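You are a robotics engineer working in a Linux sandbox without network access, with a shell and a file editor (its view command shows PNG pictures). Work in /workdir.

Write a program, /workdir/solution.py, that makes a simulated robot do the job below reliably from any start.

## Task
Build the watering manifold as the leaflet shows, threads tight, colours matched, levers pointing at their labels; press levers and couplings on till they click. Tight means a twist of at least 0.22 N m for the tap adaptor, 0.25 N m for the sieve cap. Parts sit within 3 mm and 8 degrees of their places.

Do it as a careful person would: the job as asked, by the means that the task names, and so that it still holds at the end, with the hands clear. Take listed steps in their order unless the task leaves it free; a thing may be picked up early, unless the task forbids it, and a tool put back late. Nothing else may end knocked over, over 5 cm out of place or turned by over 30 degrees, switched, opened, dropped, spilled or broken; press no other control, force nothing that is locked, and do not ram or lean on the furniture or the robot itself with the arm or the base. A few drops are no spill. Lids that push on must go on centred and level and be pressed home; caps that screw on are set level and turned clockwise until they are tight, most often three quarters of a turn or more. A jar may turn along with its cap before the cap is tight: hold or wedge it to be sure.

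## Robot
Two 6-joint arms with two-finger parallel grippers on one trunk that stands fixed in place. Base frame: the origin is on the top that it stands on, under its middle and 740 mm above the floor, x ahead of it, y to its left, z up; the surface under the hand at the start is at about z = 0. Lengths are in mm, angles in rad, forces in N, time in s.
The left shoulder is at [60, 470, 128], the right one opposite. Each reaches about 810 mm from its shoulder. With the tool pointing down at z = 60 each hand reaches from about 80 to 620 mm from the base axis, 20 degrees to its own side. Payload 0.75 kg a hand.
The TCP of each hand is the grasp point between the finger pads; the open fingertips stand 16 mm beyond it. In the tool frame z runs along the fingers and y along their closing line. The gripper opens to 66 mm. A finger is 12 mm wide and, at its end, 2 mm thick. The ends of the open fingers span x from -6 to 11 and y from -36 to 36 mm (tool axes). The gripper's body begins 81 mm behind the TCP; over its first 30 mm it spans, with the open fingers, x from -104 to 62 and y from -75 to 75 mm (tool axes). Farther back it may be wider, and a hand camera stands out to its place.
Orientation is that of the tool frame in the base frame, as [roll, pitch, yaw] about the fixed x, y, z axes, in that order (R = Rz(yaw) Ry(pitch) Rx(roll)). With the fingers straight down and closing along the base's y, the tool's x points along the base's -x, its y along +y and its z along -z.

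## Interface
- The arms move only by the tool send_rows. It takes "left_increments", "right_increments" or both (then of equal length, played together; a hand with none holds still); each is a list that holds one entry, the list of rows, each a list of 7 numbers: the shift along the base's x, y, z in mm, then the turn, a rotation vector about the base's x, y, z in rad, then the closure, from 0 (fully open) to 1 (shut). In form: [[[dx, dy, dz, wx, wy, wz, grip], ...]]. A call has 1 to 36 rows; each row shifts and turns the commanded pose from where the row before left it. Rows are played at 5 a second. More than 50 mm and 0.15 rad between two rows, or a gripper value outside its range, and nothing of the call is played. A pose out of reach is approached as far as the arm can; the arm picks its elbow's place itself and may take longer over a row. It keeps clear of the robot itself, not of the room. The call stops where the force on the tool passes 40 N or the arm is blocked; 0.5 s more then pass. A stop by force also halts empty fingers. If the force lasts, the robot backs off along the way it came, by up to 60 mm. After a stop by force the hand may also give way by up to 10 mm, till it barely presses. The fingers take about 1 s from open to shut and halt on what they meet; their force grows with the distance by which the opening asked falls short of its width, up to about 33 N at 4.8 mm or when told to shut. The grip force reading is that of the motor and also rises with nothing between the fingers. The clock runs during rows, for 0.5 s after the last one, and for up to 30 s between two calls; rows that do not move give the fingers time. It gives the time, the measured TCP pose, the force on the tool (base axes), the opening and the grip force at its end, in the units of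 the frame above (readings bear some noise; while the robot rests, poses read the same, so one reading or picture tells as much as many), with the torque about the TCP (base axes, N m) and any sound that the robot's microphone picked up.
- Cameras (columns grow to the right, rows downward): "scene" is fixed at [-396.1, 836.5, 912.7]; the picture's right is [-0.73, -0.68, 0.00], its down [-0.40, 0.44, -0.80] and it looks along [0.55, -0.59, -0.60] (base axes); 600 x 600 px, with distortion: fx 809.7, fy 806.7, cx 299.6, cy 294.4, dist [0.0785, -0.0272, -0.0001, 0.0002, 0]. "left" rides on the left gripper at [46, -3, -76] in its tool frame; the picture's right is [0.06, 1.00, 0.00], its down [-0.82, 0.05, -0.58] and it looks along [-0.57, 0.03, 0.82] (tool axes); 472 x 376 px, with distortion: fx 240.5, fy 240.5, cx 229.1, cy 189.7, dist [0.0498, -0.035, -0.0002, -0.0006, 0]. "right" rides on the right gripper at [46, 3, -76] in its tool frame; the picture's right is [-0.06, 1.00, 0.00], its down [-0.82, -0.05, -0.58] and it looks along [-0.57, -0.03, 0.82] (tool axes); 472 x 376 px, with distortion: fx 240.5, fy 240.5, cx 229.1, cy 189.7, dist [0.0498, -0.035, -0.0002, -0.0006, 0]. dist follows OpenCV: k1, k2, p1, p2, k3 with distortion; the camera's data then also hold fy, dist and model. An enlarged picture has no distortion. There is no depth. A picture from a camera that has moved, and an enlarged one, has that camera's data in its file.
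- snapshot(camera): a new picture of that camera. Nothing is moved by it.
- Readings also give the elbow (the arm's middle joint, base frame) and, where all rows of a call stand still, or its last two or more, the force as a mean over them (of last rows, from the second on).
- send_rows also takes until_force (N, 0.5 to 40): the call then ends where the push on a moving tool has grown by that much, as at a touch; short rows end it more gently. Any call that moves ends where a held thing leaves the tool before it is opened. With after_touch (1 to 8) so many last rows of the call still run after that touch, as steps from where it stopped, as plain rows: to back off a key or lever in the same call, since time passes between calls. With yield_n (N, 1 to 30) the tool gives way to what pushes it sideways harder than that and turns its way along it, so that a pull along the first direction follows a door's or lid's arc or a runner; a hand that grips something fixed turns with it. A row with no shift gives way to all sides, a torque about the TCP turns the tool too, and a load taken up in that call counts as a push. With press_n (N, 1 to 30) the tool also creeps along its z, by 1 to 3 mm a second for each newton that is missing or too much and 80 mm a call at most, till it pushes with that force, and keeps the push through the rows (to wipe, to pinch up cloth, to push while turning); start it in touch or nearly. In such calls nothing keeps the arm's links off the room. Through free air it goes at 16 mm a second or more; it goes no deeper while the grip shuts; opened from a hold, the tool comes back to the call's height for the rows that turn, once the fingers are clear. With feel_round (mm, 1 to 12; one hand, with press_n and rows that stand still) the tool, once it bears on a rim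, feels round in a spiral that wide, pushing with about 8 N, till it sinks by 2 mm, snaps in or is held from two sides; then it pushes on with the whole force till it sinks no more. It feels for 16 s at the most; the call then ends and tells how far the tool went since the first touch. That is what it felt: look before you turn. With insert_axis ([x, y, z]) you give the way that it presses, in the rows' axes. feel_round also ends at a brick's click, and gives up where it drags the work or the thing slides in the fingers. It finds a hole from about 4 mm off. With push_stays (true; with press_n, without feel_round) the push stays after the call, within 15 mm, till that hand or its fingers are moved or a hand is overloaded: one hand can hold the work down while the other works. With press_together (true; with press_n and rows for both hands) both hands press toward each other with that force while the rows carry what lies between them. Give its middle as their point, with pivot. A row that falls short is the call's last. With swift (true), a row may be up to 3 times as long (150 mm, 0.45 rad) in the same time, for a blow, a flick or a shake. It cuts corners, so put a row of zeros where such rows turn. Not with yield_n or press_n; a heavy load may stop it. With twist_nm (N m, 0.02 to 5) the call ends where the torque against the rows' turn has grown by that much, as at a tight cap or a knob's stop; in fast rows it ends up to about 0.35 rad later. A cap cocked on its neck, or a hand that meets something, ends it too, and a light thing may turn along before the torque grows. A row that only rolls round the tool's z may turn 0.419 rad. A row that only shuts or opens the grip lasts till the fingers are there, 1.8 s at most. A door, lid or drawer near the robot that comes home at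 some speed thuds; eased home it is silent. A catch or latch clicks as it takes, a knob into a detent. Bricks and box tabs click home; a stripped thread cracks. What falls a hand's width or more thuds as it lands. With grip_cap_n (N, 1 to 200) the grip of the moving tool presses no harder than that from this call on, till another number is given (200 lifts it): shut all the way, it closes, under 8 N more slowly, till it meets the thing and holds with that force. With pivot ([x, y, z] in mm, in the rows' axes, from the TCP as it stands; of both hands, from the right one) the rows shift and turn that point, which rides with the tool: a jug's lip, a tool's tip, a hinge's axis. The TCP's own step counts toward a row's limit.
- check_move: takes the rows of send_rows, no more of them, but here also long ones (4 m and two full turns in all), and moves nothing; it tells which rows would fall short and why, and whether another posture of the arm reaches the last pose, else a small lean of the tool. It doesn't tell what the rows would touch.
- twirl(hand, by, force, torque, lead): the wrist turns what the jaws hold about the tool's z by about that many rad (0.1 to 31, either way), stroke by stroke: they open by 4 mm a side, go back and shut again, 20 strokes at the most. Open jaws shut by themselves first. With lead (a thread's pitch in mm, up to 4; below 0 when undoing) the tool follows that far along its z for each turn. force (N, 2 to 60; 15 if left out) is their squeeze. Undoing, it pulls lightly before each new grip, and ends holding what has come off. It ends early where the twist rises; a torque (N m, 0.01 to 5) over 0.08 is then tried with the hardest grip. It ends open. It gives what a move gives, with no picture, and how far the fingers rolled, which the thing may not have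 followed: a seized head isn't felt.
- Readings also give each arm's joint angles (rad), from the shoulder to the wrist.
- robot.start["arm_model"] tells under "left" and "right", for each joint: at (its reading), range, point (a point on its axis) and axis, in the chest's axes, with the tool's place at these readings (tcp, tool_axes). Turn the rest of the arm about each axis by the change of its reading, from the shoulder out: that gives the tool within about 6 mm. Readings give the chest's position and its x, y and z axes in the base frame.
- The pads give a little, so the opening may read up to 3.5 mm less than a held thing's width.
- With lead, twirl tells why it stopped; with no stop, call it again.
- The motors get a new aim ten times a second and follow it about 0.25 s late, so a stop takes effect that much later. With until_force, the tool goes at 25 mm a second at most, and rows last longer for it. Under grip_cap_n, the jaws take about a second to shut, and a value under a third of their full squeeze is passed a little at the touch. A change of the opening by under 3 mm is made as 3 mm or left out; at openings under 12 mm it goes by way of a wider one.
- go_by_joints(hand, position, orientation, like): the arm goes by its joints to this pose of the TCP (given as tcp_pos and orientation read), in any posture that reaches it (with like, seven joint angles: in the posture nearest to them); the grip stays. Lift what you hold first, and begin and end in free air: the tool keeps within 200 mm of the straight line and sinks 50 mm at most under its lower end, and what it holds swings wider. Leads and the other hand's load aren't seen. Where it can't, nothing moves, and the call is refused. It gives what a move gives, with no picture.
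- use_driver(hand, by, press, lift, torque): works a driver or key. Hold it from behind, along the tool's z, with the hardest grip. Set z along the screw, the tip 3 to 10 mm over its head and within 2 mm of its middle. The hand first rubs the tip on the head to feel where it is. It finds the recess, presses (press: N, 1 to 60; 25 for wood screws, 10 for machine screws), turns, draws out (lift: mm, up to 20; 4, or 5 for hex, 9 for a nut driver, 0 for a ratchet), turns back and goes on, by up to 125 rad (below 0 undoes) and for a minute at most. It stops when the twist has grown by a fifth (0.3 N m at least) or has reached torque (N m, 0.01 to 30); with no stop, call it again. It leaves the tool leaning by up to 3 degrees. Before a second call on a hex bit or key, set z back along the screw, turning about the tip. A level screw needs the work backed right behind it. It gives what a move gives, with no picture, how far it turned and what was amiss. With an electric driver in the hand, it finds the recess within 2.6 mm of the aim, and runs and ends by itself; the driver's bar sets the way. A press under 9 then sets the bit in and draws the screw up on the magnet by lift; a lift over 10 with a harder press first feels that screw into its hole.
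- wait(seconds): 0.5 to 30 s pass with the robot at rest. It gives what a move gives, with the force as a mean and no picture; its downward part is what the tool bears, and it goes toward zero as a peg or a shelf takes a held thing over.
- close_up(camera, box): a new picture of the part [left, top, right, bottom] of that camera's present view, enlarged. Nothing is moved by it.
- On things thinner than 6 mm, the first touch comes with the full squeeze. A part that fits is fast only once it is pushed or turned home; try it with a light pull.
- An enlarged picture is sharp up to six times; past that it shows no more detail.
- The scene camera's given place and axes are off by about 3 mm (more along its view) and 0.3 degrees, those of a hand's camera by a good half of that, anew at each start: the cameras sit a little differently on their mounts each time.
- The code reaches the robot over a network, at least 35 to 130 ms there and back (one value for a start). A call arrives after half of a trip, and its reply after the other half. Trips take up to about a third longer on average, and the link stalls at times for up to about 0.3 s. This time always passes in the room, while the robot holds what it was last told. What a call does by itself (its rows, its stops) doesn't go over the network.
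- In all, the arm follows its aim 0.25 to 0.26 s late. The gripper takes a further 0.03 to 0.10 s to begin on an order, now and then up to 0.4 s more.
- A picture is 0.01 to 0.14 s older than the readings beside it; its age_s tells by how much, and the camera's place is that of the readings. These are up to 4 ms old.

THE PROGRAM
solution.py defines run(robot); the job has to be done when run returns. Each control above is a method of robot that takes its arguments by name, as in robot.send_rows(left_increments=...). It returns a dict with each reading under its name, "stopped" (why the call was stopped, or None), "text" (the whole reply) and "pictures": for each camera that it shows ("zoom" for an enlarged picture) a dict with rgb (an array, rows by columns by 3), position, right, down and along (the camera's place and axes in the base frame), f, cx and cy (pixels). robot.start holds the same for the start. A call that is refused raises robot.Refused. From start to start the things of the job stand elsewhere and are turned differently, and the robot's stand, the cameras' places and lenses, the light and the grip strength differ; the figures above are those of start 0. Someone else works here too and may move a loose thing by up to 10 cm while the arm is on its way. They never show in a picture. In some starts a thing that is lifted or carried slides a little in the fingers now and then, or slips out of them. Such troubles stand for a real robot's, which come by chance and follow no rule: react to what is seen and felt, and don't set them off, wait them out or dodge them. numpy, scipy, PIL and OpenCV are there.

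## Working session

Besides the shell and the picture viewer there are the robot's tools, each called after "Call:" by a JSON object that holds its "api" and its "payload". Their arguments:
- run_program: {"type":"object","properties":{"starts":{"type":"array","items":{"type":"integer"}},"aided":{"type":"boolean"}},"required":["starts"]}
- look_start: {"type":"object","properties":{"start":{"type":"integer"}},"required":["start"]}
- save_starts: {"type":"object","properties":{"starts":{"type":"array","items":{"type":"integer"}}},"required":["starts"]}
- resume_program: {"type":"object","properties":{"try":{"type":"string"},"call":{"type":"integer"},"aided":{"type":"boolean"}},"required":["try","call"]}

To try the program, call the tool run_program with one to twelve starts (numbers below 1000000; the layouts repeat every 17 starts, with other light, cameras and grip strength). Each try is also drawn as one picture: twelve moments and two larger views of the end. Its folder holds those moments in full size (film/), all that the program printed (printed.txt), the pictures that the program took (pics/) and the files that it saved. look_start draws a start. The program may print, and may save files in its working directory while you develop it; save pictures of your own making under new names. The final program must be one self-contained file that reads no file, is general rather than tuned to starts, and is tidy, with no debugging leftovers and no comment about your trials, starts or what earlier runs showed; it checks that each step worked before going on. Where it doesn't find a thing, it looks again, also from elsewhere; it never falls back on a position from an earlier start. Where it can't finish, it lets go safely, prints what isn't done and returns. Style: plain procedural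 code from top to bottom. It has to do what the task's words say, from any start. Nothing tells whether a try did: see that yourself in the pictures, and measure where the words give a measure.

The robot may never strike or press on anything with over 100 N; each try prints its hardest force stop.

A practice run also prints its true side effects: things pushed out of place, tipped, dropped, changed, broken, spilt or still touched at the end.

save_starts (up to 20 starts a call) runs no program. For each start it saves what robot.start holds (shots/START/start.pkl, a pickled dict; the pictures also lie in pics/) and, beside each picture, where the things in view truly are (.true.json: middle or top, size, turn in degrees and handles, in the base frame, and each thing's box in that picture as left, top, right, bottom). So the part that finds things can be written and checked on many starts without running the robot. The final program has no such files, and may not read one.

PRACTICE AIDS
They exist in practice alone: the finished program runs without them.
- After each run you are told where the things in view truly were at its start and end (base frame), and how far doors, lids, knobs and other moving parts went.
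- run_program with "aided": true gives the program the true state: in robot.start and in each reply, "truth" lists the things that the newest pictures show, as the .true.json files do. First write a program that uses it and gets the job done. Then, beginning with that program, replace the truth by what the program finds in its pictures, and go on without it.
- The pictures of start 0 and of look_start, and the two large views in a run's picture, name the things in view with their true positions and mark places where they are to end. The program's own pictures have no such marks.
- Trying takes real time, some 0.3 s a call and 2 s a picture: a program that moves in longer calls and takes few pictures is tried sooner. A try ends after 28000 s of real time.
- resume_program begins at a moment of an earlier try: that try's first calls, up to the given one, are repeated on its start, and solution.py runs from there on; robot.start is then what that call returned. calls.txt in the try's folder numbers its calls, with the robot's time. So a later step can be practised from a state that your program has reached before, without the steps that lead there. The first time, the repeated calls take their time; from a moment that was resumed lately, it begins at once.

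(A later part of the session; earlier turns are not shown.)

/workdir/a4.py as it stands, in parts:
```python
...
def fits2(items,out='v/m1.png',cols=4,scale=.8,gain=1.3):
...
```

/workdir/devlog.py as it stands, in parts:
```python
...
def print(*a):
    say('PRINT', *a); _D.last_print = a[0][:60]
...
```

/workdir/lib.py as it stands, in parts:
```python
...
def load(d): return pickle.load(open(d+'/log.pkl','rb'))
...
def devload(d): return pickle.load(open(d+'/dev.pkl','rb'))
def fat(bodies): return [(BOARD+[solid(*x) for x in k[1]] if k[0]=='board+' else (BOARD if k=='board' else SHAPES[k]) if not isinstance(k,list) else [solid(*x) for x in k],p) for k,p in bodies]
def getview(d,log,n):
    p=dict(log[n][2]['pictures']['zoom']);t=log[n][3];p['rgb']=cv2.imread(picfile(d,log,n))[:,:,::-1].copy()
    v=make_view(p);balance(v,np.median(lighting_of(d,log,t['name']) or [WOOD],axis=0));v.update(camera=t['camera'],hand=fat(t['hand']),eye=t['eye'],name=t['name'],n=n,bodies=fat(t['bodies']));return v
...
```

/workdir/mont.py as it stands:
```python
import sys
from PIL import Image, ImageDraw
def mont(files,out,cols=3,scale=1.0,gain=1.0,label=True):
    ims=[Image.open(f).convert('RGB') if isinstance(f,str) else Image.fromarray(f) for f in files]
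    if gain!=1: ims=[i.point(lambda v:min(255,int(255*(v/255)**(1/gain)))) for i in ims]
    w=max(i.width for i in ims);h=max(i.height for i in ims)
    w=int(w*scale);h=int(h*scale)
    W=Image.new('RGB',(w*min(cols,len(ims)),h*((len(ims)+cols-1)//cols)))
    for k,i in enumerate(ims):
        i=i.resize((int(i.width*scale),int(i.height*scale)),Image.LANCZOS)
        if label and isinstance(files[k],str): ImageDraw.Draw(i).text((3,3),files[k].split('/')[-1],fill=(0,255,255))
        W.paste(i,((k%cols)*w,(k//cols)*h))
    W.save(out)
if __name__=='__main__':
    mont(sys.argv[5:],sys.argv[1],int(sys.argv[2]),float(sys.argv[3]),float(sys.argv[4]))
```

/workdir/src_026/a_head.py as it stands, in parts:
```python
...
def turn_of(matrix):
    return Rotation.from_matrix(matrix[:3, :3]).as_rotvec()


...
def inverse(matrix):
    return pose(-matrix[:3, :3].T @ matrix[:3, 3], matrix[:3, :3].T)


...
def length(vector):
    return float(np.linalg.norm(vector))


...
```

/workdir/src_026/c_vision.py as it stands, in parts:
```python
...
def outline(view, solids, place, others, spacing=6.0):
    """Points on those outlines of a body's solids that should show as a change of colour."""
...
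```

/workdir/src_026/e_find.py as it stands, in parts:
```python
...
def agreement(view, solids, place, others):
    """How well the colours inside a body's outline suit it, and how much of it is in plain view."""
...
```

```bash
cd /workdir; grep -n -B8 -A12 "doesn't get down" runs/026_start217/say.txt | cut -c1-230; echo; cat c4.py; head -30 runs/026_start219/say.txt | cut -c1-200; cat devlog.py
```

```text
175-[1202 1485s] sight_seat   [ 0.19  0.11 -0.15] 0.63
176-[1211 1494s] sink   h 1.6 [-64.37  97.42  36.67] off [ 0.34 -0.16] 11.8
177-[1219 1503s] sink   h 0.8  off [0.16 0.  ] 7.2
178-[1224 1509s] press_home [1.1, 0.8, 2.0, 7.2, 13.1, (13.4, 'snap'), 2.7, 1.3]
179-[1225 1509s] sight_seat   [-0.12  0.18 -0.19] 0.68
180-[1226 1509s] sight_seated lever of the red outlet [ 0.37 -0.11  1.09] [0.   0.   0.01] 0.91
181-[1226 1509s] choose ===== coupling of the blue outlet [469.38  39.35  16.18] {'left': [-0.25, 0.25], 'right': [0.0, -0.25, 0.25]}
182-[1226 1509s] plan_move ('coupling', 'blue') left [376.2  292.35  15.1 ] tips 1 q [-0.49  0.24  1.97 -0.02  0.9  -0.85]
183:[1236 1521s] PRINT coupling of the blue outlet: the hand doesn't get down to the coupling
184-[1239 1524s] recover []
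185-[1239 1524s] choose ===== coupling of the blue outlet [470.26  37.58  15.3 ] {'left': [-0.25, 0.25], 'right': [0.0, -0.25, 0.25]}
186-[1239 1524s] plan_move ('coupling', 'blue') left [407.68 251.21  15.1 ] tips 1 q [-0.35  0.37  1.83 -0.45  1.04  1.06]
187-[1250 1540s] pick left [469.46  38.95  15.14] w 28.2 q [-0.82  0.65  1.35 -0.07  0.74 -0.79]
188-[1252 1542s] look_in_hand   True [-14.91   1.07  11.51] [ 0.97 -0.   -0.24] 0.93
189-[1254 1546s] look_in_hand   True [-13.87   0.97  11.58] [ 0.97  0.   -0.25] 0.91
190-[1258 1550s] sink   h -0.3 [ 51.54 240.35  14.87] off [-0.78  0.46] 13.0
191-[1261 1554s] put_down [407.68 251.21  15.1 ]
192-[1261 1554s] plan_move ('coupling', 'blue') left [400. 275.   0.] tips 0 q [-0.08  0.42  2.03 -1.07  1.1   2.31]
193-[1271 1569s] pick left [411.45 252.81  15.54] w 28.8 q [-0.19  0.32  2.07 -0.97  0.88 -1.56]
194-[1273 1570s] look_in_hand   True [11.6   0.22 20.8 ] [-0.79  0.   -0.62] 0.71
195-[1275 1578s] look_in_hand   True [12.65  0.05 20.63] [-0.79  0.01 -0.61] 0.7

from lib import *
import sys
# parts known after prepare against the truth
for d in sorted(glob.glob(f'runs/{sys.argv[1]}_start*')):
    s=int(d.split('start')[1]);log=load(d);D=devload(d);T=truths(s)
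    n=min(int(l[1:].split()[0]) for l in open(d+'/say.txt') if 'prepare' in l)
    t=next(e[3] for e in log[n:] if e[3] and 'bodies' in e[3]);o=[];err=[]
    for k,p in t['bodies']:
        if isinstance(k,tuple) and k in SHAPES:
            m=middle_of(SHAPES[k],p);c=[x for x in T if x['name'].split()[-1]==k[0]]
            if k[0] in('cap','lever','coupling','sieve') and sum(1 for k2,_ in t['bodies'] if k2==k)==1: continue
            e=min([length(m-x['centre']) for x in c]+[999]);err.append(e)
            if e>8:
                x=min([x for x in D['notes'] if x[3][0]==k],key=lambda x:length(x[3][1]-p));o.append(f'{k[0]} {m.round()} e{e:.0f} n{x[1]} s{x[3][2]:.2f};')
    print(s,*o)
[121 163s] prepare [] 18 ['board', 'leaflet', 'left', 'post', 'pot', 'right', 'tray'] cpu 35
[121 163s] choose ===== sieve [373.06 311.31  -0.53] {'left': [0.0, -0.25, 0.25]}
[129 173s] pick left [371.36 311.39  -0.42] w 29.4 q [-0.5   0.14  2.03  0.03  0.93 -0.5 ]
[131 174s] look_in_hand   True [-0.34  0.84 49.3 ] [ 0. -0. -1.] 0.85
[133 177s] look_in_hand   True [-0.36  0.57 49.38] [-0. -0. -1.] 0.78
[135 178s] look_in_hand   True [-0.39  0.87 49.56] [-0.   -0.01 -1.  ] 0.73
[136 178s] sight_seat   [-0.87  0.99  0.5 ] 0.91
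[154 196s] sink   h 0.3 [ -0.25 178.72  51.65] off [0.37 0.16] 9.2
[158 199s] sight_seat   [-0.89  1.    0.52] 0.82
[159 199s] sight_seated sieve [-0.21 -0.33 -0.06] [ 0.   -0.01 -0.  ] 0.64
[159 199s] choose ===== cap [406.61 498.69   1.4 ] {'left': [0.0]}
[166 208s] pick left [402.75 499.96   1.01] w 52.1 q [0.06 0.18 2.08 0.04 0.84 0.05]
[168 209s] look_in_hand   True [-1.18  0.96 19.69] [ 0.  0. -1.] 0.84
[170 212s] look_in_hand   True [-0.97  0.46 20.28] [ 0.  0. -1.] 0.84
[172 214s] look_in_hand   True [-1.11  0.52 20.26] [ 0.  0. -1.] 0.84
[173 214s] sight_seat   [-0.98  0.75  0.36] 0.9
[179 219s] sink   h 5.3 [ -0.91 178.24  79.97] off [ 0.08 -0.01] 9.1
[204 252s] grip_anew [ -0.82 179.21  78.43] 52.9
[232 286s] grip_anew [ -1.14 177.56  76.9 ] 52.1
[262 323s] grip_anew [ -0.6  178.14  75.43] 52.9
[284 344s] screw_tight [ -1.77 177.55  73.79] [0.04, 0.05, 0.19, 0.31, 0.28, 0.37, 0.44, 0.54]
[288 347s] sight_seat   [0.4 0.3 0.7] 0.85
[289 347s] sight_seated cap [-1.14 -0.78 -0.26] [0.   0.01 0.02] 0.73
[289 347s] choose ===== valve of the blue outlet [192.74 504.11   0.1 ] {'left': [0.0, -0.25, 0.25], 'right': [0.0, -0.25, 0.25]}
[296 359s] pick left [189.73 501.26   1.9 ] w 19.4 q [ 0.22 -0.3   2.63  0.03  1.02 -0.04]
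[298 360s] look_in_hand   True [-5.5   0.79 30.13] [ 0.26 -0.   -0.96] 0.89
[300 366s] look_in_hand   True [-5.53  0.85 30.05] [ 0.26 -0.   -0.97] 0.96
[302 367s] look_in_hand   True [-6.15  0.95 31.68] [ 0.26 -0.   -0.97] 0.96
[303 367s] sight_seat   [ 1.99  0.34 -0.06] 0.73
[314 378s] sink   h -1.5 [  1.21 -31.76  52.66] off [-0.54  0.64] 6.6


# ---------------------------------------------------------------- DEV ONLY
import pickle as _pk, time as _tm, traceback as _tb
np.set_printoptions(precision=2, suppress=True, linewidth=200)
class _Log:
    def __init__(s, robot):
        s.r = robot; s.start = robot.start; s.Refused = robot.Refused; s.log = []; s.n = 0; s.time = 0; s.truth = robot.start.get('truth')
        s.log.append(('start', {}, s.strip(robot.start), None))
    def strip(s, r):
        o = {k: v for k, v in r.items() if k != 'pictures'}
        o['pictures'] = {c: {k: v for k, v in p.items() if k != 'rgb'} for c, p in r.get('pictures', {}).items()}
        return o
    def __getattr__(s, name):
        def f(**kw):
            r = getattr(s.r, name)(**kw); s.n += 1; s.time = r.get('time', s.time); s.truth = r.get('truth', s.truth); s.last = r
            s.log.append((name, kw, s.strip(r), {}))
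            for l in r['text'].split('\n'):
                if any(w in l for w in ('sound', 'heard', 'click', 'thud', 'crack', 'reach', 'stopped')) and l != 'heard: snap': say('   !!', l[:200])
            return r
        return f
_D = SimpleNamespace(L=None, fits=[], notes=[], job=None)
import builtins as _bi
def say(*a):
    with open('say.txt', 'a') as f: _bi.print('[%d %.0fs]' % (_D.L.n, _D.L.time), *a, file=f)
def print(*a):
    say('PRINT', *a); _D.last_print = a[0][:60]
def _slim(bodies):
    out = []
    for s, p in bodies:
        k = [k for k, v in list(SHAPES.items()) + [('board', BOARD)] if v is s]
        if len(s) >= len(BOARD) and s[0] is BOARD[0] and not k: out.append((('board+', [(x['colour'], x['points'][::1].astype(np.float32)) for x in s[len(BOARD):]]), p)); continue
        out.append((k[0] if k else [(x['colour'], x['points']) for x in s], p))
    return out
_picture = picture
def picture(job, camera, box=None):
    v = _picture(job, camera, box); v['n'] = _D.L.n; _D.job = job
    _D.L.log[-1][3].update(camera=v['camera'], lighting=np.median(job.lighting[camera] or [WOOD], axis=0).tolist(), name=camera, hand=_slim(v['hand']), eye=v.get('eye'), bodies=_slim(bodies_of(job)))
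    return v
_fit = fit
def fit(view, solids, start, others, spread, about=None, reach=6.0):
    r = _fit(view, solids, start, others, spread, about, reach)
    _D.fits.append(dict(n=view['n'], key=_slim([(solids, 0)])[0][0], start=start, others=_slim(others), spread=spread, about=about, reach=reach, place=r[0], share=r[1]))
    return r
_identify = identify
def identify(job, view, bodies, spot, keys, fallen, *a):
    t = _tm.process_time(); r = _identify(job, view, bodies, spot, keys, fallen, *a)
    _D.notes.append(('identify', view['n'], spot, r, _tm.process_time() - t)); return r
def _wrap(name, show):
    f = globals()[name]
    def g(*a, **k):
        t = _tm.process_time(); r = f(*a, **k); say(name, *show(r, *a, **k), *(['cpu %.0f' % (_tm.process_time() - t)] if _tm.process_time() - t > 5 else [])); return r
    globals()[name] = g
def _rel(job, arm):
    return (inverse(job.fixtures['board'][1]) @ held_pose(arm))[:3, 3]
_wrap('prepare', lambda r, job: (missing(job), len(job.parts), sorted(job.fixtures)))
_wrap('choose', lambda r, job, seat: ('=====', seat.name, r.place[:3, 3], seat.leans))
for _n in ('plan_move', 'plan_rescue', 'plan_clearing'): _wrap(_n, lambda r, *a: (r[0].key, r[1].hand, r[3][:3, 3], 'tips', tips_left(r[3]), 'q', joints_for(r[1], r[3] @ r[2])) if r else ('none',))
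_wrap('pick', lambda r, job, arm, part, grasp: (arm.hand, part.place[:3, 3], 'w', arm.width, 'q', arm.joints))
_wrap('look_in_hand', lambda r, job, arm: (' ', r, arm.load.in_hand[:3, 3], arm.load.in_hand[:3, 2], round(_D.fits[-1]['share'], 2)))
_wrap('sight_seat', lambda r, job, arm, seat, h: (' ', r[:3, 3] - seat_pose(job, seat)[:3, 3], round(_D.fits[-1]['share'], 2)))
_wrap('put_down', lambda r, job, arm, place: (place[:3, 3],))
_wrap('sink', lambda r, job, arm, goal, *a: ('  h %.1f' % (tool_pose(arm) - goal)[2, 3], _rel(job, arm) if arm.load else '', 'off', (tool_pose(arm) - goal)[:2, 3], arm.push))
_wrap('press_home', lambda r, job, arm, part: ([(e[2][arm.hand + '_ft_force'][2], e[2].get('heard')) if e[2].get('heard') else e[2][arm.hand + '_ft_force'][2] for e in _D.L.log[-9:-1] if e[0] == 'send_rows'],))
_wrap('comes_off', lambda r, job, arm: (r, arm.push))
_wrap('grip_anew', lambda r, job, arm, home: (_rel(job, arm), arm.width))
_wrap('screw_tight', lambda r, job, arm, *a: (_rel(job, arm), [e[2][arm.hand + '_moment'][2] for e in _D.L.log[-8:] if e[0] == 'send_rows']))
_wrap('sight_seated', lambda r, job, arm, part, seat, *a: (seat.name, *((None,) if r is None else (r[:3, 3], turn_of(r))), round(_D.fits[-1]['share'], 2)))
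_wrap('recover', lambda r, job: (missing(job),))
_note = note_part
def note_part(job, part):
    r = _note(job, part); key, place, score = part.key, part.place, part.score
    if r and job.seat: say('note_part', key, middle_of(SHAPES[key], place), 'up', place[2, :3], round(score, 2))
    return r
_run = globals().get('main') or run
def run(robot):
    _D.L = L = _Log(robot)
    try:
        _run(L)
    except Exception:
        say('CRASH', _tb.format_exc(limit=-6)); _bi.print('CRASH')
    finally:
        j = _D.job
        _pk.dump(L.log, open('log.pkl', 'wb'))
        _pk.dump(dict(fits=_D.fits, notes=_D.notes, job=j and dict(arms={h: {k: v for k, v in vars(a).items() if k != 'load'} for h, a in j.arms.items()}, fixtures={k: v[1] for k, v in j.fixtures.items()},
                 parts=[(p.key, p.place, p.score) for p in j.parts], sightings=j.sightings)), open('dev.pkl', 'wb'))
        say('end; cpu %.0f' % _tm.process_time()); _bi.print(getattr(_D, 'last_print', ''))
```

```bash
cd /workdir; export OMP_NUM_THREADS=1; sed -n 143,156p runs/026_start204/say.txt | cut -c1-200; cat a4.py; cat src/c_vision.py
```

```text
[1144 1364s] choose ===== lever of the red outlet [ 467.25 -351.14    1.52] {'left': [0.0, -0.25, 0.25], 'right': [0.0, -0.25, 0.25]}
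[1155 1376s] pick right [ 468.26 -352.3     1.13] w 19.2 q [ 0.3   0.39  1.74 -0.05  1.   -0.29]
[1157 1377s] look_in_hand   True [ 1.22  0.21 21.7 ] [ 0.01 -0.   -1.  ] 0.98
[1159 1385s] look_in_hand   True [ 1.5  -1.1  21.26] [ 0. -0. -1.] 0.78
[1161 1386s] look_in_hand   True [ 0.26 -0.88 22.59] [-0. -0. -1.] 0.61
[1162 1386s] sight_seat   [1.49 0.28 0.49] 0.64
[1169 1393s] sink   h 8.4 [-61.31  97.36  44.07] off [ 2.18 -0.47] 12.4
[1172 1395s] look_in_hand   True [ 0.21 -0.99 22.69] [-0. -0. -1.] 0.63
[1173 1395s] sight_seat   [1.86 0.36 0.57] 0.61
[1182 1404s] sink   h 7.3 [-63.89  98.83  43.07] off [-0.56  0.81] 13.6
[1185 1406s] look_in_hand   True [ 0.21 -1.09 22.58] [-0. -0. -1.] 0.63
[1186 1406s] sight_seat   [1.96 0.73 0.75] 0.63
[1194 1414s] sink   h 8.2 [-61.32  98.84  44.15] off [0.62 0.55] 12.0
[1197 1417s] look_in_hand   True [-1.65 -1.06 20.69] [-0.15 -0.   -0.99] 0.76
from lib import *
import sys
def fits2(items,out='v/m1.png',cols=4,scale=.8,gain=1.3):
    ims=[];cache={}
    for d,n in items:
        if d not in cache: cache={d:(load(d),devload(d))}
        log,D=cache[d]
        while log[n][0]!='close_up': n-=1
        v=getview(d,log,n);F=[f for f in D['fits'] if f['n']==n];im=v['rgb'].astype(np.uint8)
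        last={}
        for f in F: last[str(f['key'])[:30]]=f
        for f in last.values(): im=drawfit(v,fat([(f['key'],0)])[0][0],f['place'],fat(f['others']),im)
        cv2.putText(im,f"{d.split('start')[1]}:{n} "+' '.join('%.2f'%f['share'] for f in last.values()),(3,14),0,.5,(0,255,255),1)
        im=drawcover(v,im,v['hand'])
        ims.append(cv2.resize(im,(376,376)) if im.shape[0]==600 else im)
    mont(ims,out,cols,scale,gain)
if __name__=='__main__':
    fits2([(f'runs/{sys.argv[1]}_start'+a.split(':')[0],int(a.split(':')[1])) for a in sys.argv[2:]])

# ---------------------------------------------------------------- pictures

def make_view(picture):
    """A picture without distortion, with the camera's pose and the colour measures of its pixels."""
    rgb = picture["rgb"].astype(np.float32)
    logs = np.log(cv2.GaussianBlur(rgb, (0, 0), 1.0) + 4)
    axes = np.array([picture["right"], picture["down"], picture["along"]]).T
    return {"rgb": rgb, "light": np.exp(logs).mean(2), "warm": logs[..., 0] - logs[..., 1], "cool": logs[..., 2] - logs[..., 1],
            "maps": {}, "camera": pose(picture["position"], Rotation.from_matrix(axes).as_matrix()),
            "f": picture["f"], "centre": np.array([picture["cx"], picture["cy"]]), "size": np.array(rgb.shape[1::-1])}


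def table_colour(view, bodies):
    """How bright and of what tint the bare table is in a view, as a list of one entry; empty if it shows too little of it."""
    pixels = np.mgrid[0:view["size"][0]:4, 0:view["size"][1]:4].reshape(2, -1).T
    light, warm, cool = (sample(view[measure], pixels)[:, 0] for measure in ("light", "warm", "cool"))
    bare = (abs(on_plane(view, pixels, 0)[:, :2] - [235, 0]) < [185, 550]).all(1) & ~cover(view, bodies, 5)[tuple(pixels.T[::-1])]
    bare &= (warm > 0.02) & (warm < 0.42) & (cool < -0.02) & (cool > -0.42)
    return [[float(np.median(measure[bare])) for measure in (light, warm, cool)]] if bare.mean() > 0.05 else []


def balance(view, table):
    """Takes the camera's brightness and colour cast out of a view, given how the table looks to that camera."""
    view["warm"] -= table[1] - WOOD[1]
    view["cool"] -= table[2] - WOOD[2]
    wood = (abs(view["warm"] - WOOD[1]) < 0.11) & (abs(view["cool"] - WOOD[2]) < 0.1) & (view["light"] > 0.4 * table[0])
    level = np.median(view["light"][wood]) if wood.mean() > 0.12 else 0.93 * table[0]
    view["light"] /= np.clip(level, 0.75 * table[0], 1.12 * table[0])


def ramp(values, zero, one):
    return np.clip((values - zero) / (one - zero), 0, 1)


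def likeness(view, colour):
    """How much each pixel looks like a material, from 0 to 1."""
    if colour not in view["maps"]:
        warm, cool, light = view["warm"], view["cool"], view["light"]
        strength, hue = np.hypot(warm, cool), np.degrees(np.arctan2(cool, warm))
        if colour in HUES:
            low, high, weak, strong = HUES[colour]
            result = ramp(hue, low - 5, low + 3) * ramp(hue, high + 5, high - 3) * ramp(strength, weak, strong)
        elif colour in SHADES:
            low, high = SHADES[colour]
            result = np.maximum(ramp(0.7 * (warm - cool), 0.28, 0.17) * ramp(strength, 0.42, 0.28),
                                ramp(light, 0.36, 0.24) * ramp(strength, 0.7, 0.5))
            result *= ramp(light, 0.8 * low - 0.01, 1.15 * low) * ramp(light, 1.25 * high, 0.9 * high)
        elif colour == "mesh":
            result = ramp(light, 0.35, 0.55) * ramp(strength, 0.55, 0.4)
        elif colour == "bore":
            result = ramp(warm, 0.05, -0.1) * ramp(np.log(light), np.log(0.9), np.log(0.2))
        elif colour == "board":
            result = ramp(cool, -0.3, -0.4) * ramp(cool, -0.8, -0.65) * ramp(warm, 0.03, 0.13) * ramp(warm, 0.48, 0.38)
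        else:
            result = ramp(0.7 * (warm - cool), 0.14, 0.25) * ramp(strength, 0.6, 0.48) * ramp(warm, 0.02, 0.1)
        view["maps"][colour] = result.astype(np.float32)
    return view["maps"][colour]


def project(view, points):
    local = apply(inverse(view["camera"]), points)
    return local[..., :2] / np.maximum(local[..., 2:], 1.0) * view["f"] + view["centre"]


def rays(view, pixels):
    flat = (np.asarray(pixels, float) - view["centre"]) / view["f"]
    return unit(np.concatenate([flat, np.ones_like(flat[..., :1])], -1)) @ view["camera"][:3, :3].T


def on_plane(view, pixels, height):
    eye, ways = view["camera"][:3, 3], rays(view, pixels)
    return eye + ways * ((height - eye[2]) / np.minimum(ways[..., 2:], -1e-3))


def sample(image, pixels):
    pixels = np.asarray(pixels, np.float32).reshape(len(pixels), -1, 2)
    return cv2.remap(image, pixels[..., 0], pixels[..., 1], cv2.INTER_LINEAR, borderMode=cv2.BORDER_REPLICATE)


def cover(view, bodies, margin=0):
    """The pixels of a view that these bodies cover."""
    mask = np.zeros(view["size"][::-1], np.uint8)
    for solids, place in bodies:
        for part in solids:
            corners = apply(place, part["points"])
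            corners = corners[apply(inverse(view["camera"]), corners)[:, 2] > 5]
            if len(corners) > 2:
                cv2.fillConvexPoly(mask, cv2.convexHull(np.clip(project(view, corners), -2e4, 2e4).astype(np.int32)), 1)
    return cv2.dilate(mask, np.ones((2 * margin + 1,) * 2, np.uint8)) > 0


def cast(view, pixels, bodies):
    """The first solid of the bodies, (solids, pose) each, behind each pixel: its number (or -1) and distance."""
    ways = rays(view, pixels)
    first, depth, number = np.full(len(ways), -1), np.full(len(ways), 1e6), -1
    for solids, place in bodies:
        eye, local = apply(inverse(place), view["camera"][:3, 3]), ways @ place[:3, :3]
        for part in solids:
            number += 1
            toward = part["middle"] - eye
            near = np.flatnonzero(toward @ toward - np.maximum(local @ toward, 0) ** 2 < part["radius"] ** 2)
            if len(near):
                normals = part["planes"][:, :3]
                slopes = local[near] @ normals.T
                steps = -(normals @ eye + part["planes"][:, 3]) / np.where(abs(slopes) < 1e-9, 1e-9, slopes)
                enter = np.where(slopes <= -1e-9, steps, 0).max(1)
                hit = (enter < np.where(slopes > -1e-9, steps, 1e6).min(1)) & (enter < depth[near])
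                first[near[hit]], depth[near[hit]] = number, enter[hit]
    return first, depth


def outline(view, solids, place, others, spacing=6.0):
    """Points on those outlines of a body's solids that should show as a change of colour."""
    points, normals, owners = [], [], []
    eye, ahead = view["camera"][:3, 3], view["camera"][:3, 2]
    for number, part in enumerate(solids):
        corners = apply(place, part["points"])
        corners = corners[(corners - eye) @ ahead > 12]
        if part["colour"] in ("unknown", "mesh") or len(corners) < 4:
            continue
        flat = project(view, corners)
        if (flat.max(0) < 0).any() or (flat.min(0) > view["size"]).any():
            continue
        ring = cv2.convexHull(flat.astype(np.float32), returnPoints=False)[:, 0]
        ring = np.append(ring, ring[0])
        sides = np.diff(flat[ring], axis=0)
        along = np.append(0, np.cumsum(np.linalg.norm(sides, axis=1)))
        count = int(np.clip(along[-1] / spacing, 8, 160))
        where = np.interp((np.arange(count) + 0.5) * along[-1] / count, along, np.arange(len(ring)))
        side = np.minimum(where.astype(int), len(sides) - 1)
        share = (where - side)[:, None]
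        points.append(corners[ring[side]] * (1 - share) + corners[ring[side + 1]] * share)
        normals.append(unit(sides[side] @ [[0, -1], [1, 0]]))
        owners.append(np.full(count, number))
    if not points:
        return np.zeros((0, 3)), np.zeros((0, 2)), np.zeros(0, str), np.zeros(0, int)
    points, normals, owners = np.vstack(points), np.vstack(normals), np.concatenate(owners)
    pixels = project(view, points)
    keep = ((pixels > 5) & (pixels < view["size"] - 6)).all(1)
    points, normals, owners, pixels = points[keep], normals[keep], owners[keep], pixels[keep]
    bodies = [(solids, place)] + list(others)
    colours = np.array([part["colour"] for body in bodies for part in body[0]] + ["wood"])
    first, depth = cast(view, np.vstack([pixels + step * normals for step in (-0.7, -2.5, 0.7, 3.0)]), bodies)
    first, depth = first.reshape(4, -1), depth.reshape(4, -1)
    own = colours[owners]
    keep = (first[0] == owners) & (colours[first[1]] == own)
    for outside in (2, 3):
        keep &= (colours[first[outside]] != own) & (colours[first[outside]] != "unknown")
    keep &= depth[2] > np.linalg.norm(points - eye, axis=1) - 2.5
    return points[keep], normals[keep], own[keep], owners[keep]


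def edge_scores(view, pixels, normals, colours, offsets, gap=2.0):
    """How plainly each outline point's colour ends there, with the point moved by each of its offsets."""
    scores = np.zeros(offsets.shape[:2], np.float32)
    for colour in np.unique(colours):
        rows = colours == colour
        image = likeness(view, colour)
        if gap > 2:
            image = cv2.GaussianBlur(image, (0, 0), gap / 2)
        spots, step = pixels[rows, None] + offsets[rows], gap * normals[rows, None]
        scores[rows] = (sample(image, spots - step) - sample(image, spots + step)) * (2.0 if colour == "bore" else 1.0)
    return scores


def best_shift(view, points, normals, colours, reach, finest=1.0):
    """The shift of an outline in the picture that suits it best, and how well it then suits."""
    pixels, shift, score = project(view, points), np.zeros(2), 0.0
    while True:
        step = max(reach / 8, finest)
        grid = shift + step * np.mgrid[-8:9, -8:9].reshape(2, -1).T
        scores = edge_scores(view, pixels, normals, colours, np.broadcast_to(grid, (len(pixels), len(grid), 2)),
                             max(2.0, step)).mean(0)
        shift, score = grid[scores.argmax()], scores.max()
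        if step == finest:
            return shift, score
        reach = 1.5 * step


def find_edges(view, pixels, normals, colours, reach):
    """How far outward each outline point lies from the picture's edge, and whether it has one."""
    steps = np.arange(-reach, reach + 0.1, 0.5)
    scores = edge_scores(view, pixels, normals, colours, normals[:, None] * steps[None, :, None])
    scores = cv2.blur(scores, (3, 1))
    best = (scores * (1 - 0.35 * (steps / reach) ** 2)).argmax(1)
    offsets, strength = steps[best], scores[np.arange(len(best)), best]
    across = np.arange(-3.5, 3.6, 0.5)
    for _ in range(2):
        line = pixels[:, None] + normals[:, None] * (offsets[:, None] + across)[..., None]
        profile = sum(sample(view["rgb"], line + k * (normals @ [[0, 1], [-1, 0]])[:, None]) for k in (-2, -1, 0, 1, 2)) / 5
        inside, outside = profile[:, :3].mean(1), profile[:, -3:].mean(1)
        change = inside - outside
        share = ((profile[:, 3:-3] - outside[:, None]) * change[:, None]).sum(2) / ((change ** 2).sum(1)[:, None] + 1)
        offsets = offsets + np.clip(np.clip(share, -0.2, 1.2).sum(1) * 0.5 - 2.25, -1.5, 1.5)
    return offsets, (strength > 0.25) & (np.linalg.norm(change, axis=1) > 9)


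def fit(view, solids, start, others, spread, about=None, reach=6.0):
    """Moves a body from its expected pose till its outline lies on the picture's edges.

    spread tells how far it may shift along and turn about the axes of the pose `about`, and reach how far
    off it may be in the picture. Returns the pose, the share of the outline that was met, and what the
    picture tells of the six freedoms (an information matrix).
    """
    about = start if about is None else about
    spread, state = np.maximum(spread, 1e-5), np.zeros(6)
    place, share, information = start, 0.0, np.zeros((6, 6))
    for span in [reach] * (reach > 6) + [wide for wide in (14.0, 9.0) if wide < reach] + [6.0, 4.0, 3.0, 2.0]:
        whole = span == reach > 6
        points, normals, colours, _ = outline(view, solids, place, others)
        if len(points) < 12:
            return place, 0.0, np.zeros((6, 6))
        pixels, local = project(view, points), apply(inverse(place), points)
        if whole:
            offsets, found = normals @ best_shift(view, points, normals, colours, span)[0], np.ones(len(points), bool)
        else:
            offsets, found = find_edges(view, pixels, normals, colours, span)
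        goal = (pixels * normals).sum(1) + offsets
        for _ in range(5):
            def misses(values):
                moved = about @ pose(values[:3], turn(values[3:])) @ inverse(about) @ start
                return (project(view, apply(moved, local)) * normals).sum(1) - goal
            miss = misses(state)
            slopes = np.array([misses(state + step) - miss for step in np.eye(6) * 1e-4]).T / 1e-4
            weights = found / (1 + (miss / (span / 3.5)) ** 2) ** 2 * 3 / min(span, 12) ** 2
            information = slopes.T @ (slopes * weights[:, None])
            state = state - np.linalg.solve(information + np.diag(spread ** -2.0),
                                            slopes.T @ (weights * miss) + state / spread ** 2)
        place = about @ pose(state[:3], turn(state[3:])) @ inverse(about) @ start
        share = float((found & (abs(misses(state)) < 1.5)).mean())
    return place, share, information
```

```bash
cd /workdir; export OMP_NUM_THREADS=1; python3 a4.py 026 204:1157 204:1159 204:1161 204:1162 204:1172 204:1197 204:1236 204:1301 204:1324 204:1336 204:1337 204:1322
```

```text
(no output)
```

View /workdir/v/m1.png

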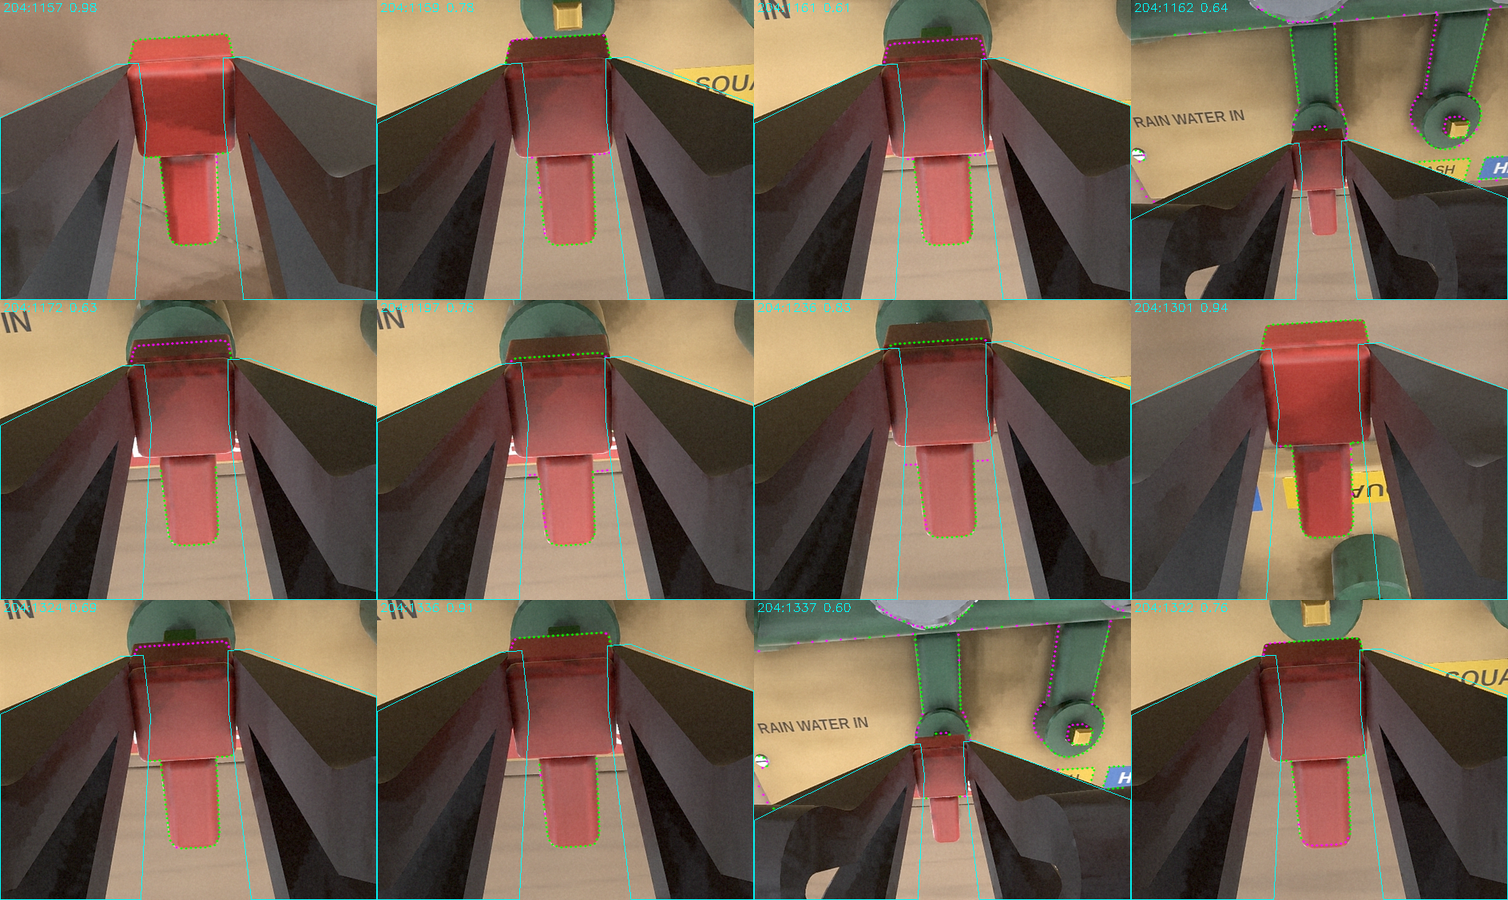

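```bash
cd /workdir; export OMP_NUM_THREADS=1; cat lib.py; ls runs | sed 's/_start.*//' | sort | uniq -c | tr '\n' ' '
cat > c6.py <<'EOF'
from lib import *
import sys
# in-hand looks where the wide ("slid") fit was tried
for run in sys.argv[1:]:
  for d in sorted(glob.glob(f'runs/{run}_start*')):
    try: D=devload(d); log=load(d)
    except Exception as e: continue
    by={}
    for f in D['fits']:
        sp=list(np.round(f['spread'],3))
        if sp==[1.5,1.5,1.5,0.01,0.015,0.01]: by.setdefault(f['n'],{})['t']=f; by[f['n']].setdefault('s0',f['start'])
        if sp==[5,1.5,5,0.02,0.2,0.02]: by.setdefault(f['n'],{})['w']=f
    tot=len(by)
    for n,e in sorted(by.items()):
        if 'w' not in e: continue
        v=getview(d,log,n);S=fat([(e['t']['key'],0)])[0][0];O=fat(e['t']['others'])
        sc=[]
        for f in (e['t'],e['w']):
            suits,vis=agreement(v,S,f['place'],O)
            tested=len(outline(v,S,f['place'],O)[0])/max(len(outline(v,S,f['place'],[])[0]),1)
            sc.append(f['share']*min(suits/.8,1)*min(vis/.3,tested/.24,1))
        m=inverse(e['s0'])@e['w']['place']
        if sc[1]>max(sc[0]+.15,.55): print(d[5:],n,e['t']['key'],'tight %.2f wide %.2f'%tuple(sc),m[:3,3].round(1),'turn %.2f'%length(turn_of(m)))
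    print(d,tot,'looks',sum('w' in e for e in by.values()),'wide',flush=True)
EOF
timeout 550 python3 c6.py 026 023 2>&1 | tail -90
```

```text
import glob,os,pickle
for _f in sorted(glob.glob('/workdir/src/*.py')): exec(compile(open(_f).read(),_f,'exec'))
np.set_printoptions(precision=3,suppress=True,linewidth=170)
from mont import mont
try: os.remove('v/m1.png')
except OSError: pass
def load(d): return pickle.load(open(d+'/log.pkl','rb'))
def show(view,items,sc=1):
    im=np.clip(view['rgb'],0,255).astype(np.uint8).copy()
    if sc!=1: im=cv2.resize(im,None,fx=sc,fy=sc,interpolation=cv2.INTER_CUBIC)
    for P,col in items:
        if len(P)==0: continue
        for u in (project(view,P)+.5)*sc-.5:
            if abs(u).max()<4000: cv2.circle(im,(int(u[0]*8),int(u[1]*8)),7,col,-1,cv2.LINE_AA,3)
    return im
def devload(d): return pickle.load(open(d+'/dev.pkl','rb'))
def fat(bodies): return [(BOARD+[solid(*x) for x in k[1]] if k[0]=='board+' else (BOARD if k=='board' else SHAPES[k]) if not isinstance(k,list) else [solid(*x) for x in k],p) for k,p in bodies]
def getview(d,log,n):
    p=dict(log[n][2]['pictures']['zoom']);t=log[n][3];p['rgb']=cv2.imread(picfile(d,log,n))[:,:,::-1].copy()
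    v=make_view(p);balance(v,np.median(lighting_of(d,log,t['name']) or [WOOD],axis=0));v.update(camera=t['camera'],hand=fat(t['hand']),eye=t['eye'],name=t['name'],n=n,bodies=fat(t['bodies']));return v
def drawfit(v,solids,place,others,im=None,text=''):
    P,N,C,O=outline(v,solids,place,others)
    ok=np.zeros(len(P),bool)
    if len(P): off,ok=find_edges(v,project(v,P),N,C,2.);ok&=abs(off)<1.5
    im=show(v if im is None else {**v,'rgb':im},[(P[ok],(0,255,0)),(P[~ok],(255,0,255))])
    if text: cv2.putText(im,text,(3,14),0,.5,(0,255,255),1)
    return im
def drawcover(v,im,bodies,col=(0,255,255)):
    cs,_=cv2.findContours(cover(v,bodies).astype(np.uint8),cv2.RETR_LIST,cv2.CHAIN_APPROX_NONE);cv2.drawContours(im,cs,-1,col,1);return im
import json,re
def truths(s):
    out=[]
    for f in glob.glob(f'/workdir/shots/{s%17}/pics/*.true.json'):
        for t in json.load(open(f))['things']:
            if not any(length(np.array(t['centre'])-o['centre'])<5 for o in out): out.append(t)
    return out
def cmp_parts(d):
    s=int(d.split('start')[1]);D=devload(d);T=truths(s)
    for key,pl,f in D['job']['parts']:
        m=middle_of(SHAPES[key],pl);t=min(T,key=lambda t:length(m-t['centre']))
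        print(key,m.round(1),t['name'],(m-t['centre']).round(1), 'yaw',round(np.degrees(heading(pl[:3,2] if key[0]=='coupling' else pl[:3,0]))),t['yaw'])
def sheet(d,pick,out='v/m1.png',cols=6,scale=.53):
    log=load(d);D=devload(d);ims=[]
    for k,n,spot,(key,pl,sc),t in [x for x in D['notes'] if x[0]=='identify']:
        if not pick(n,spot,key,sc): continue
        v=getview(d,log,n);tx=f'{n} {key and key[0]} {sc:.2f} {spot[:2].round()} {t:.1f}s'
        im=drawfit(v,SHAPES[key],pl,v['hand']+v['bodies'],text=tx) if key else drawfit(v,[],np.eye(4),[],text=tx)
        ims.append(drawcover(v,im,v['hand']))
    mont(ims,out,cols,scale,1.2)

def picfile(d,log,n):
    if os.path.exists(f'{d}/p{n:04d}.jpg'): return f'{d}/p{n:04d}.jpg'
    F=sorted(glob.glob(d+'/pics/*_zoom.png'),key=lambda f:int(os.path.basename(f).split('_')[0]));K=[i for i,e in enumerate(log) if e[0]=='close_up']
    return F[len(F)-len(K)+K.index(n)]
def refine(make,g,names,cases,passes=3,prior=3.):
    """cases: dicts view, place, others, spread, about"""
    g=dict(g)
    for it in range(passes):
        S=make(g);D=[make({**g,n:g[n]+.05}) for n in names];A=np.eye(len(names))/prior**2;b=np.zeros(len(names));sh=[]
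        for c in cases:
            v=c['view'];c['place'],s,_=fit(v,S,c['place'],c['others'],c['spread'],c.get('about'));sh.append(s);c['share']=s
            P,N,C,O=outline(v,S,c['place'],c['others'])
            if len(P)<12 or s<.3: continue
            u=project(v,P);off,ok=find_edges(v,u,N,C,4. if it<passes-1 else 3.)
            def sup(S,pl):
                r=np.zeros(len(P))
                for o in np.unique(O):
                    q=apply(pl,S[o]['points']);r[O==o]=(N[O==o]@project(v,q).T).max(1)
                return r
            r0=sup(S,c['place']);ok&=abs(r0-(u*N).sum(1))<.5
            J=np.array([(sup(d,c['place'])-r0)/.05 for d in D]).T
            ab=c.get('about',c['place'])
            K=np.array([(sup(S,ab@pose(e[:3],turn(e[3:]))@inverse(ab)@c['place'])-r0)/1e-3 for e in np.eye(6)*1e-3]).T
            w=ok/(1+(off/1.5)**2)
            H=K.T@(K*w[:,None])+np.diag(np.maximum(c['spread'],1e-5)**-2.);JK=J.T@(K*w[:,None])
            A+=J.T@(J*w[:,None])-JK@np.linalg.solve(H,JK.T);b+=J.T@(w*off)-JK@np.linalg.solve(H,K.T@(w*off))
        d=np.linalg.solve(A,b)
        for n,e in zip(names,d): g[n]=round(float(g[n]+np.clip(e,-1.5,1.5)),2)
        print('share',np.mean(sh).round(3),'step',abs(d).max().round(2))
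    return g
def fits(d,ns,out='v/m1.png',cols=4,scale=.8,gain=1.3):
    log=load(d);D=devload(d);ims=[]
    for n in ns:
        v=getview(d,log,n);F=[f for f in D['fits'] if f['n']==n];im=v['rgb'].astype(np.uint8)
        last={}
        for f in F: last[str(f['key'])[:30]]=f
        for f in last.values(): im=drawfit(v,fat([(f['key'],0)])[0][0],f['place'],fat(f['others']),im)
        cv2.putText(im,f"{n} "+' '.join('%.2f'%f['share'] for f in last.values()),(3,14),0,.5,(0,255,255),1)
        im=drawcover(v,im,v['hand'])
        ims.append(cv2.resize(im,(376,376)) if im.shape[0]==600 else im)
    mont(ims,out,cols,scale,gain)
def restore(d,n=None):
    """job as at call n (default: the end)"""
    log=load(d);D=devload(d);n=len(log)-1 if n is None else n
    arms={h:SimpleNamespace(**a,load=None) for h,a in D['job']['arms'].items()}
    r=next(e[2] for e in log[n::-1] if 'left_tcp_pos' in e[2])
    for a in arms.values(): read(a,r)
    t=next(e[3] for e in log[n::-1] if e[3] and 'bodies' in e[3])
    names=list(D['job']['fixtures']);B=t['bodies'];F=fat(B[-len(names):])
    parts=[make_part(k,p,1.) for k,p in B[:-len(names)]]
    return SimpleNamespace(robot=SimpleNamespace(start=log[0][2]),arms=arms,fixtures=dict(zip(names,F)),parts=parts,needed=dict(COUNTS),lost=None,failed_grasps=[],setbacks=0,dice=np.random.default_rng(1),seat=None)
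def explain(job,arm,goal):
    balls, bodies, start = hand_balls(max(arm.width, arm.opening)), bodies_of(job) + [arm.keep_out], tool_pose(arm)
    print('start',start[:3,3],arm.joints,'goal',goal[:3,3],joints_for(arm,goal),'ends gap',gap(swept(balls, [start]), bodies),gap(swept(balls, [goal]), bodies))
    for height, radius in [(h, r) for h in (110, 150, 190, 230) for r in (900, 480, 400, 320)] + [(320, 400)]:
        corners = swing(arm, start, goal, height, radius)
        if not corners: print(height,radius,None);continue
        bad=[]
        print(height,radius,len(corners),round(gap(swept(balls, paced(corners, 18)), bodies, 25),1),bad[:1])

_LT={}
def lighting_of(d,log,name):
    if (d,name) not in _LT:
        L=[]
        for n,e in enumerate(log[:200]):
            if e[0]=='close_up' and e[1]['camera']==name and e[1]['box'][:2]==[0,0] and e[1]['box'][2]>470:
                p=dict(e[2]['pictures']['zoom']);p['rgb']=cv2.imread(picfile(d,log,n))[:,:,::-1].copy();v=make_view(p);v['camera']=e[3]['camera'];L+=table_colour(v,fat(e[3]['hand'])+fat(e[3]['bodies']))
        _LT[d,name]=L
    return _LT[d,name]
      1 002       1 003       6 004       3 005       1 006       1 007       4 008       2 009       1 010       1 011       1 012       4 013       4 014       6 015       1 016       2 017       5 018       6 019       3 020      12 021       9 022       9 023       8 025       9 026 026_start204 501 ('adaptor', 'plain') tight 0.62 wide 0.91 [-0.3 -0.2  0.3] turn 0.06
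026_start204 1197 ('lever', 'red') tight 0.59 wide 0.76 [-2.8  1.1  0.7] turn 0.15
026_start204 1301 ('lever', 'red') tight 0.55 wide 0.94 [ 2.2 -1.3 -1.9] turn 0.17
026_start204 1324 ('lever', 'red') tight 0.49 wide 0.69 [-2.6  0.8 -2.6] turn 0.05
runs/026_start204 97 looks 12 wide
runs/026_start206 79 looks 3 wide
runs/026_start207 76 looks 2 wide
runs/026_start208 86 looks 5 wide
runs/026_start212 71 looks 2 wide
026_start217 1175 ('lever', 'red') tight 0.62 wide 0.95 [ 0.4 -0.3 -1.6] turn 0.05
runs/026_start217 74 looks 5 wide
026_start219 1212 ('lever', 'red') tight 0.46 wide 0.88 [-3.  -0.8 -5.5] turn 0.08
026_start219 1367 ('coupling', 'yellow') tight 0.59 wide 0.82 [ 0.3  0.9 -2.6] turn 0.03
runs/026_start219 74 looks 4 wide
runs/026_start220 68 looks 1 wide
026_start223 1198 ('lever', 'red') tight 0.63 wide 0.84 [-2.7  1.  -4. ] turn 0.08
runs/026_start223 90 looks 4 wide
runs/023_start35 75 looks 3 wide
runs/023_start39 73 looks 3 wide
023_start40 1165 ('lever', 'red') tight 0.53 wide 0.88 [-3.5 -0.7 -3.6] turn 0.08
runs/023_start40 74 looks 2 wide
runs/023_start41 93 looks 10 wide
runs/023_start43 80 looks 4 wide
runs/023_start44 74 looks 3 wide
runs/023_start45 78 looks 1 wide
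runs/023_start46 76 looks 3 wide
runs/023_start48 72 looks 4 wide
```

```bash
cd /workdir; export OMP_NUM_THREADS=1; for x in 026_start217:1175 026_start219:1212 026_start223:1198 023_start40:1165; do d=${x%:*}; n=${x#*:}; echo == $x; grep -B4 -A9 "^\[$n " runs/$d/say.txt | cut -c1-150; done; python3 - <<'EOF'
from a4 import *
fits2([('runs/026_start217',n) for n in (1171,1173,1175,1187)]+[('runs/026_start219',n) for n in (1208,1210,1212,1224)]+[('runs/026_start223',n) for n in (1194,1196,1198,1210)]+[('runs/023_start40',n) for n in (1161,1163,1165,1177)])
EOF
```

```text
== 026_start217:1175
[1161 1428s] choose ===== lever of the red outlet [ 403.33 -248.81    0.29] {'left': [0.0, -0.25, 0.25]}
[1161 1428s] plan_move ('lever', 'red') right [137.     0.35   0.  ] tips 0 q [ 1.41  0.55  1.48 -0.03  1.14  1.36]
[1171 1443s] pick right [ 402.3  -250.02   -0.13] w 19.2 q [ 0.58  0.35  1.82 -0.04  1.    0.13]
[1173 1444s] look_in_hand   True [-1.15  0.44 20.65] [ 0.01 -0.01 -1.  ] 0.97
[1175 1448s] look_in_hand   True [-0.41  0.29 22.28] [-0.04 -0.   -1.  ] 0.95
[1180 1453s] sink   h -0.9 [-220.7    -8.27   -0.89] off [ 0.34 -0.43] 9.1
[1183 1457s] put_down [137.     0.35   0.  ]
[1195 1475s] pick left [136.87   0.83  -0.41] w 19.2 q [-1.41  0.54  1.49 -0.01  1.08 -1.44]
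[1197 1476s] look_in_hand   True [ 0.69  1.15 21.81] [ 0.01 -0.   -1.  ] 0.93
[1199 1483s] look_in_hand   True [ 1.5  -0.09 21.79] [-0. -0. -1.] 0.65
[1201 1485s] look_in_hand   True [ 1.76 -0.46 22.17] [ 0.01 -0.   -1.  ] 0.69
[1202 1485s] sight_seat   [ 0.19  0.11 -0.15] 0.63
[1211 1494s] sink   h 1.6 [-64.37  97.42  36.67] off [ 0.34 -0.16] 11.8
[1219 1503s] sink   h 0.8  off [0.16 0.  ] 7.2
== 026_start219:1212
[1193 1356s] put_down [118.81  13.57   0.  ]
[1205 1373s] pick left [120.58   9.05  -0.24] w 19.2 q [-1.4   0.41  1.75 -0.19  0.77 -2.34]
[1207 1374s] look_in_hand   True [-3.05  0.28 21.01] [ 0.25 -0.   -0.97] 0.79
[1210 1384s] look_in_hand   True [-4.8   0.55 22.49] [ 0.24 -0.   -0.97] 0.89
[1212 1385s] look_in_hand   True [-5.96  0.8  24.88] [ 0.32 -0.   -0.95] 0.88
[1213 1385s] sight_seat   [-0.34 -1.26  0.04] 0.57
[1224 1396s] sink   h -2.7 [-66.02  95.71  32.5 ] off [-0.7  -0.43] 8.5
[1232 1404s] sink   h 3.2  off [-0.02 -0.38] 11.5
[1240 1412s] press_home [11.5, 10.8, 12.5, 16.4, 19.8, (21.4, 'snap'), -0.5, 0.1]
[1241 1412s] sight_seat   [ 0.47 -1.2   0.43] 0.63
[1242 1412s] sight_seated lever of the red outlet [-0.04 -0.17  0.31] [0. 0. 0.] 0.84
[1242 1412s] choose ===== coupling of the blue outlet [144.86 -38.36  14.98] {'left': [0.0, -0.25, 0.25], 'right': [0.0, -0.25, 0.25]}
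[1242 1412s] plan_move ('coupling', 'blue') right [100.  50.   0.] tips 0 q [ 1.3   0.47  1.93  1.51  0.57 -2.12]
[1252 1435s] pick right [146.45 -35.78  17.13] w 28.9 q [ 1.62  0.22  2.18 -1.22  0.42 -1.44]
== 026_start223:1198
[1187 1428s] look_in_hand   True [-4.26 -0.87 21.68] [ 0.25 -0.   -0.97] 0.75
[1189 1430s] look_in_hand   True [-4.48 -1.34 21.34] [ 0.24 -0.   -0.97] 0.69
[1190 1430s] sight_seat   [0.79 0.51 0.2 ] 0.62
[1195 1435s] sink   h 7.9 [-63.65  97.59  43.33] off [ 0.52 -0.32] 7.0
[1198 1437s] look_in_hand   True [-5.93 -0.98 23.61] [ 0.33 -0.   -0.95] 0.84
[1199 1437s] sight_seat   [ 0.51  0.49 -0.1 ] 0.61
[1207 1445s] sink   h 5.6 [-64.45  99.43  40.77] off [-0.28  1.29] 14.3
[1210 1447s] look_in_hand   True [-5.71 -0.94 23.53] [ 0.31 -0.   -0.95] 0.69
[1211 1447s] sight_seat   [0.34 0.5  0.14] 0.59
[1218 1454s] sink   h 5.8 [-63.97  98.52  41.09] off [-0.25  0.4 ] 9.3
[1221 1457s] look_in_hand   True [-5.06 -0.47 22.87] [ 0.32 -0.   -0.95] 0.7
[1222 1457s] sight_seat   [0.45 0.23 0.09] 0.61
[1229 1464s] sink   h 6.2 [-65.25  99.04  41.53] off [0.19 1.16] 6.9
[1232 1466s] look_in_hand   True [-5.61 -0.7  23.29] [ 0.33 -0.   -0.95] 0.91
== 023_start40:1165
[1153 1328s] look_in_hand   True [-5.73  0.87 20.2 ] [ 0.24 -0.   -0.97] 0.83
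[1155 1329s] look_in_hand   True [-6.44  0.69 20.75] [ 0.24 -0.   -0.97] 0.9
[1156 1329s] sight_seat   [-0.6   0.14 -0.02] 0.74
[1162 1335s] sink   h 8.0 [-64.53  97.27  43.23] off [ 1.02 -0.16] 9.4
[1165 1337s] look_in_hand   True [-7.41  0.7  22.09] [ 0.32 -0.   -0.95] 0.88
[1166 1337s] sight_seat   [-0.41  0.05  0.02] 0.74
[1173 1344s] sink   h 6.3 [-64.83  97.12  41.51] off [ 0.57 -0.46] 8.9
[1176 1346s] look_in_hand   True [-6.54  1.02 21.27] [ 0.31 -0.   -0.95] 0.73
[1177 1346s] sight_seat   [-0.47 -0.    0.07] 0.8
[1183 1352s] sink   h 7.6 [-63.94  98.27  42.87] off [0.46 0.77] 7.1
[1186 1355s] look_in_hand   True [-6.66  0.97 21.62] [ 0.31 -0.   -0.95] 0.72
[1187 1355s] sight_seat   [-0.44  0.03  0.08] 0.79
[1197 1364s] sink   h -1.8 [-66.16  96.82  33.48] off [ 0.15 -0.7 ] 9.9
[1204 1372s] sink   h 3.3  off [ 2.6  -2.29] 11.5
```

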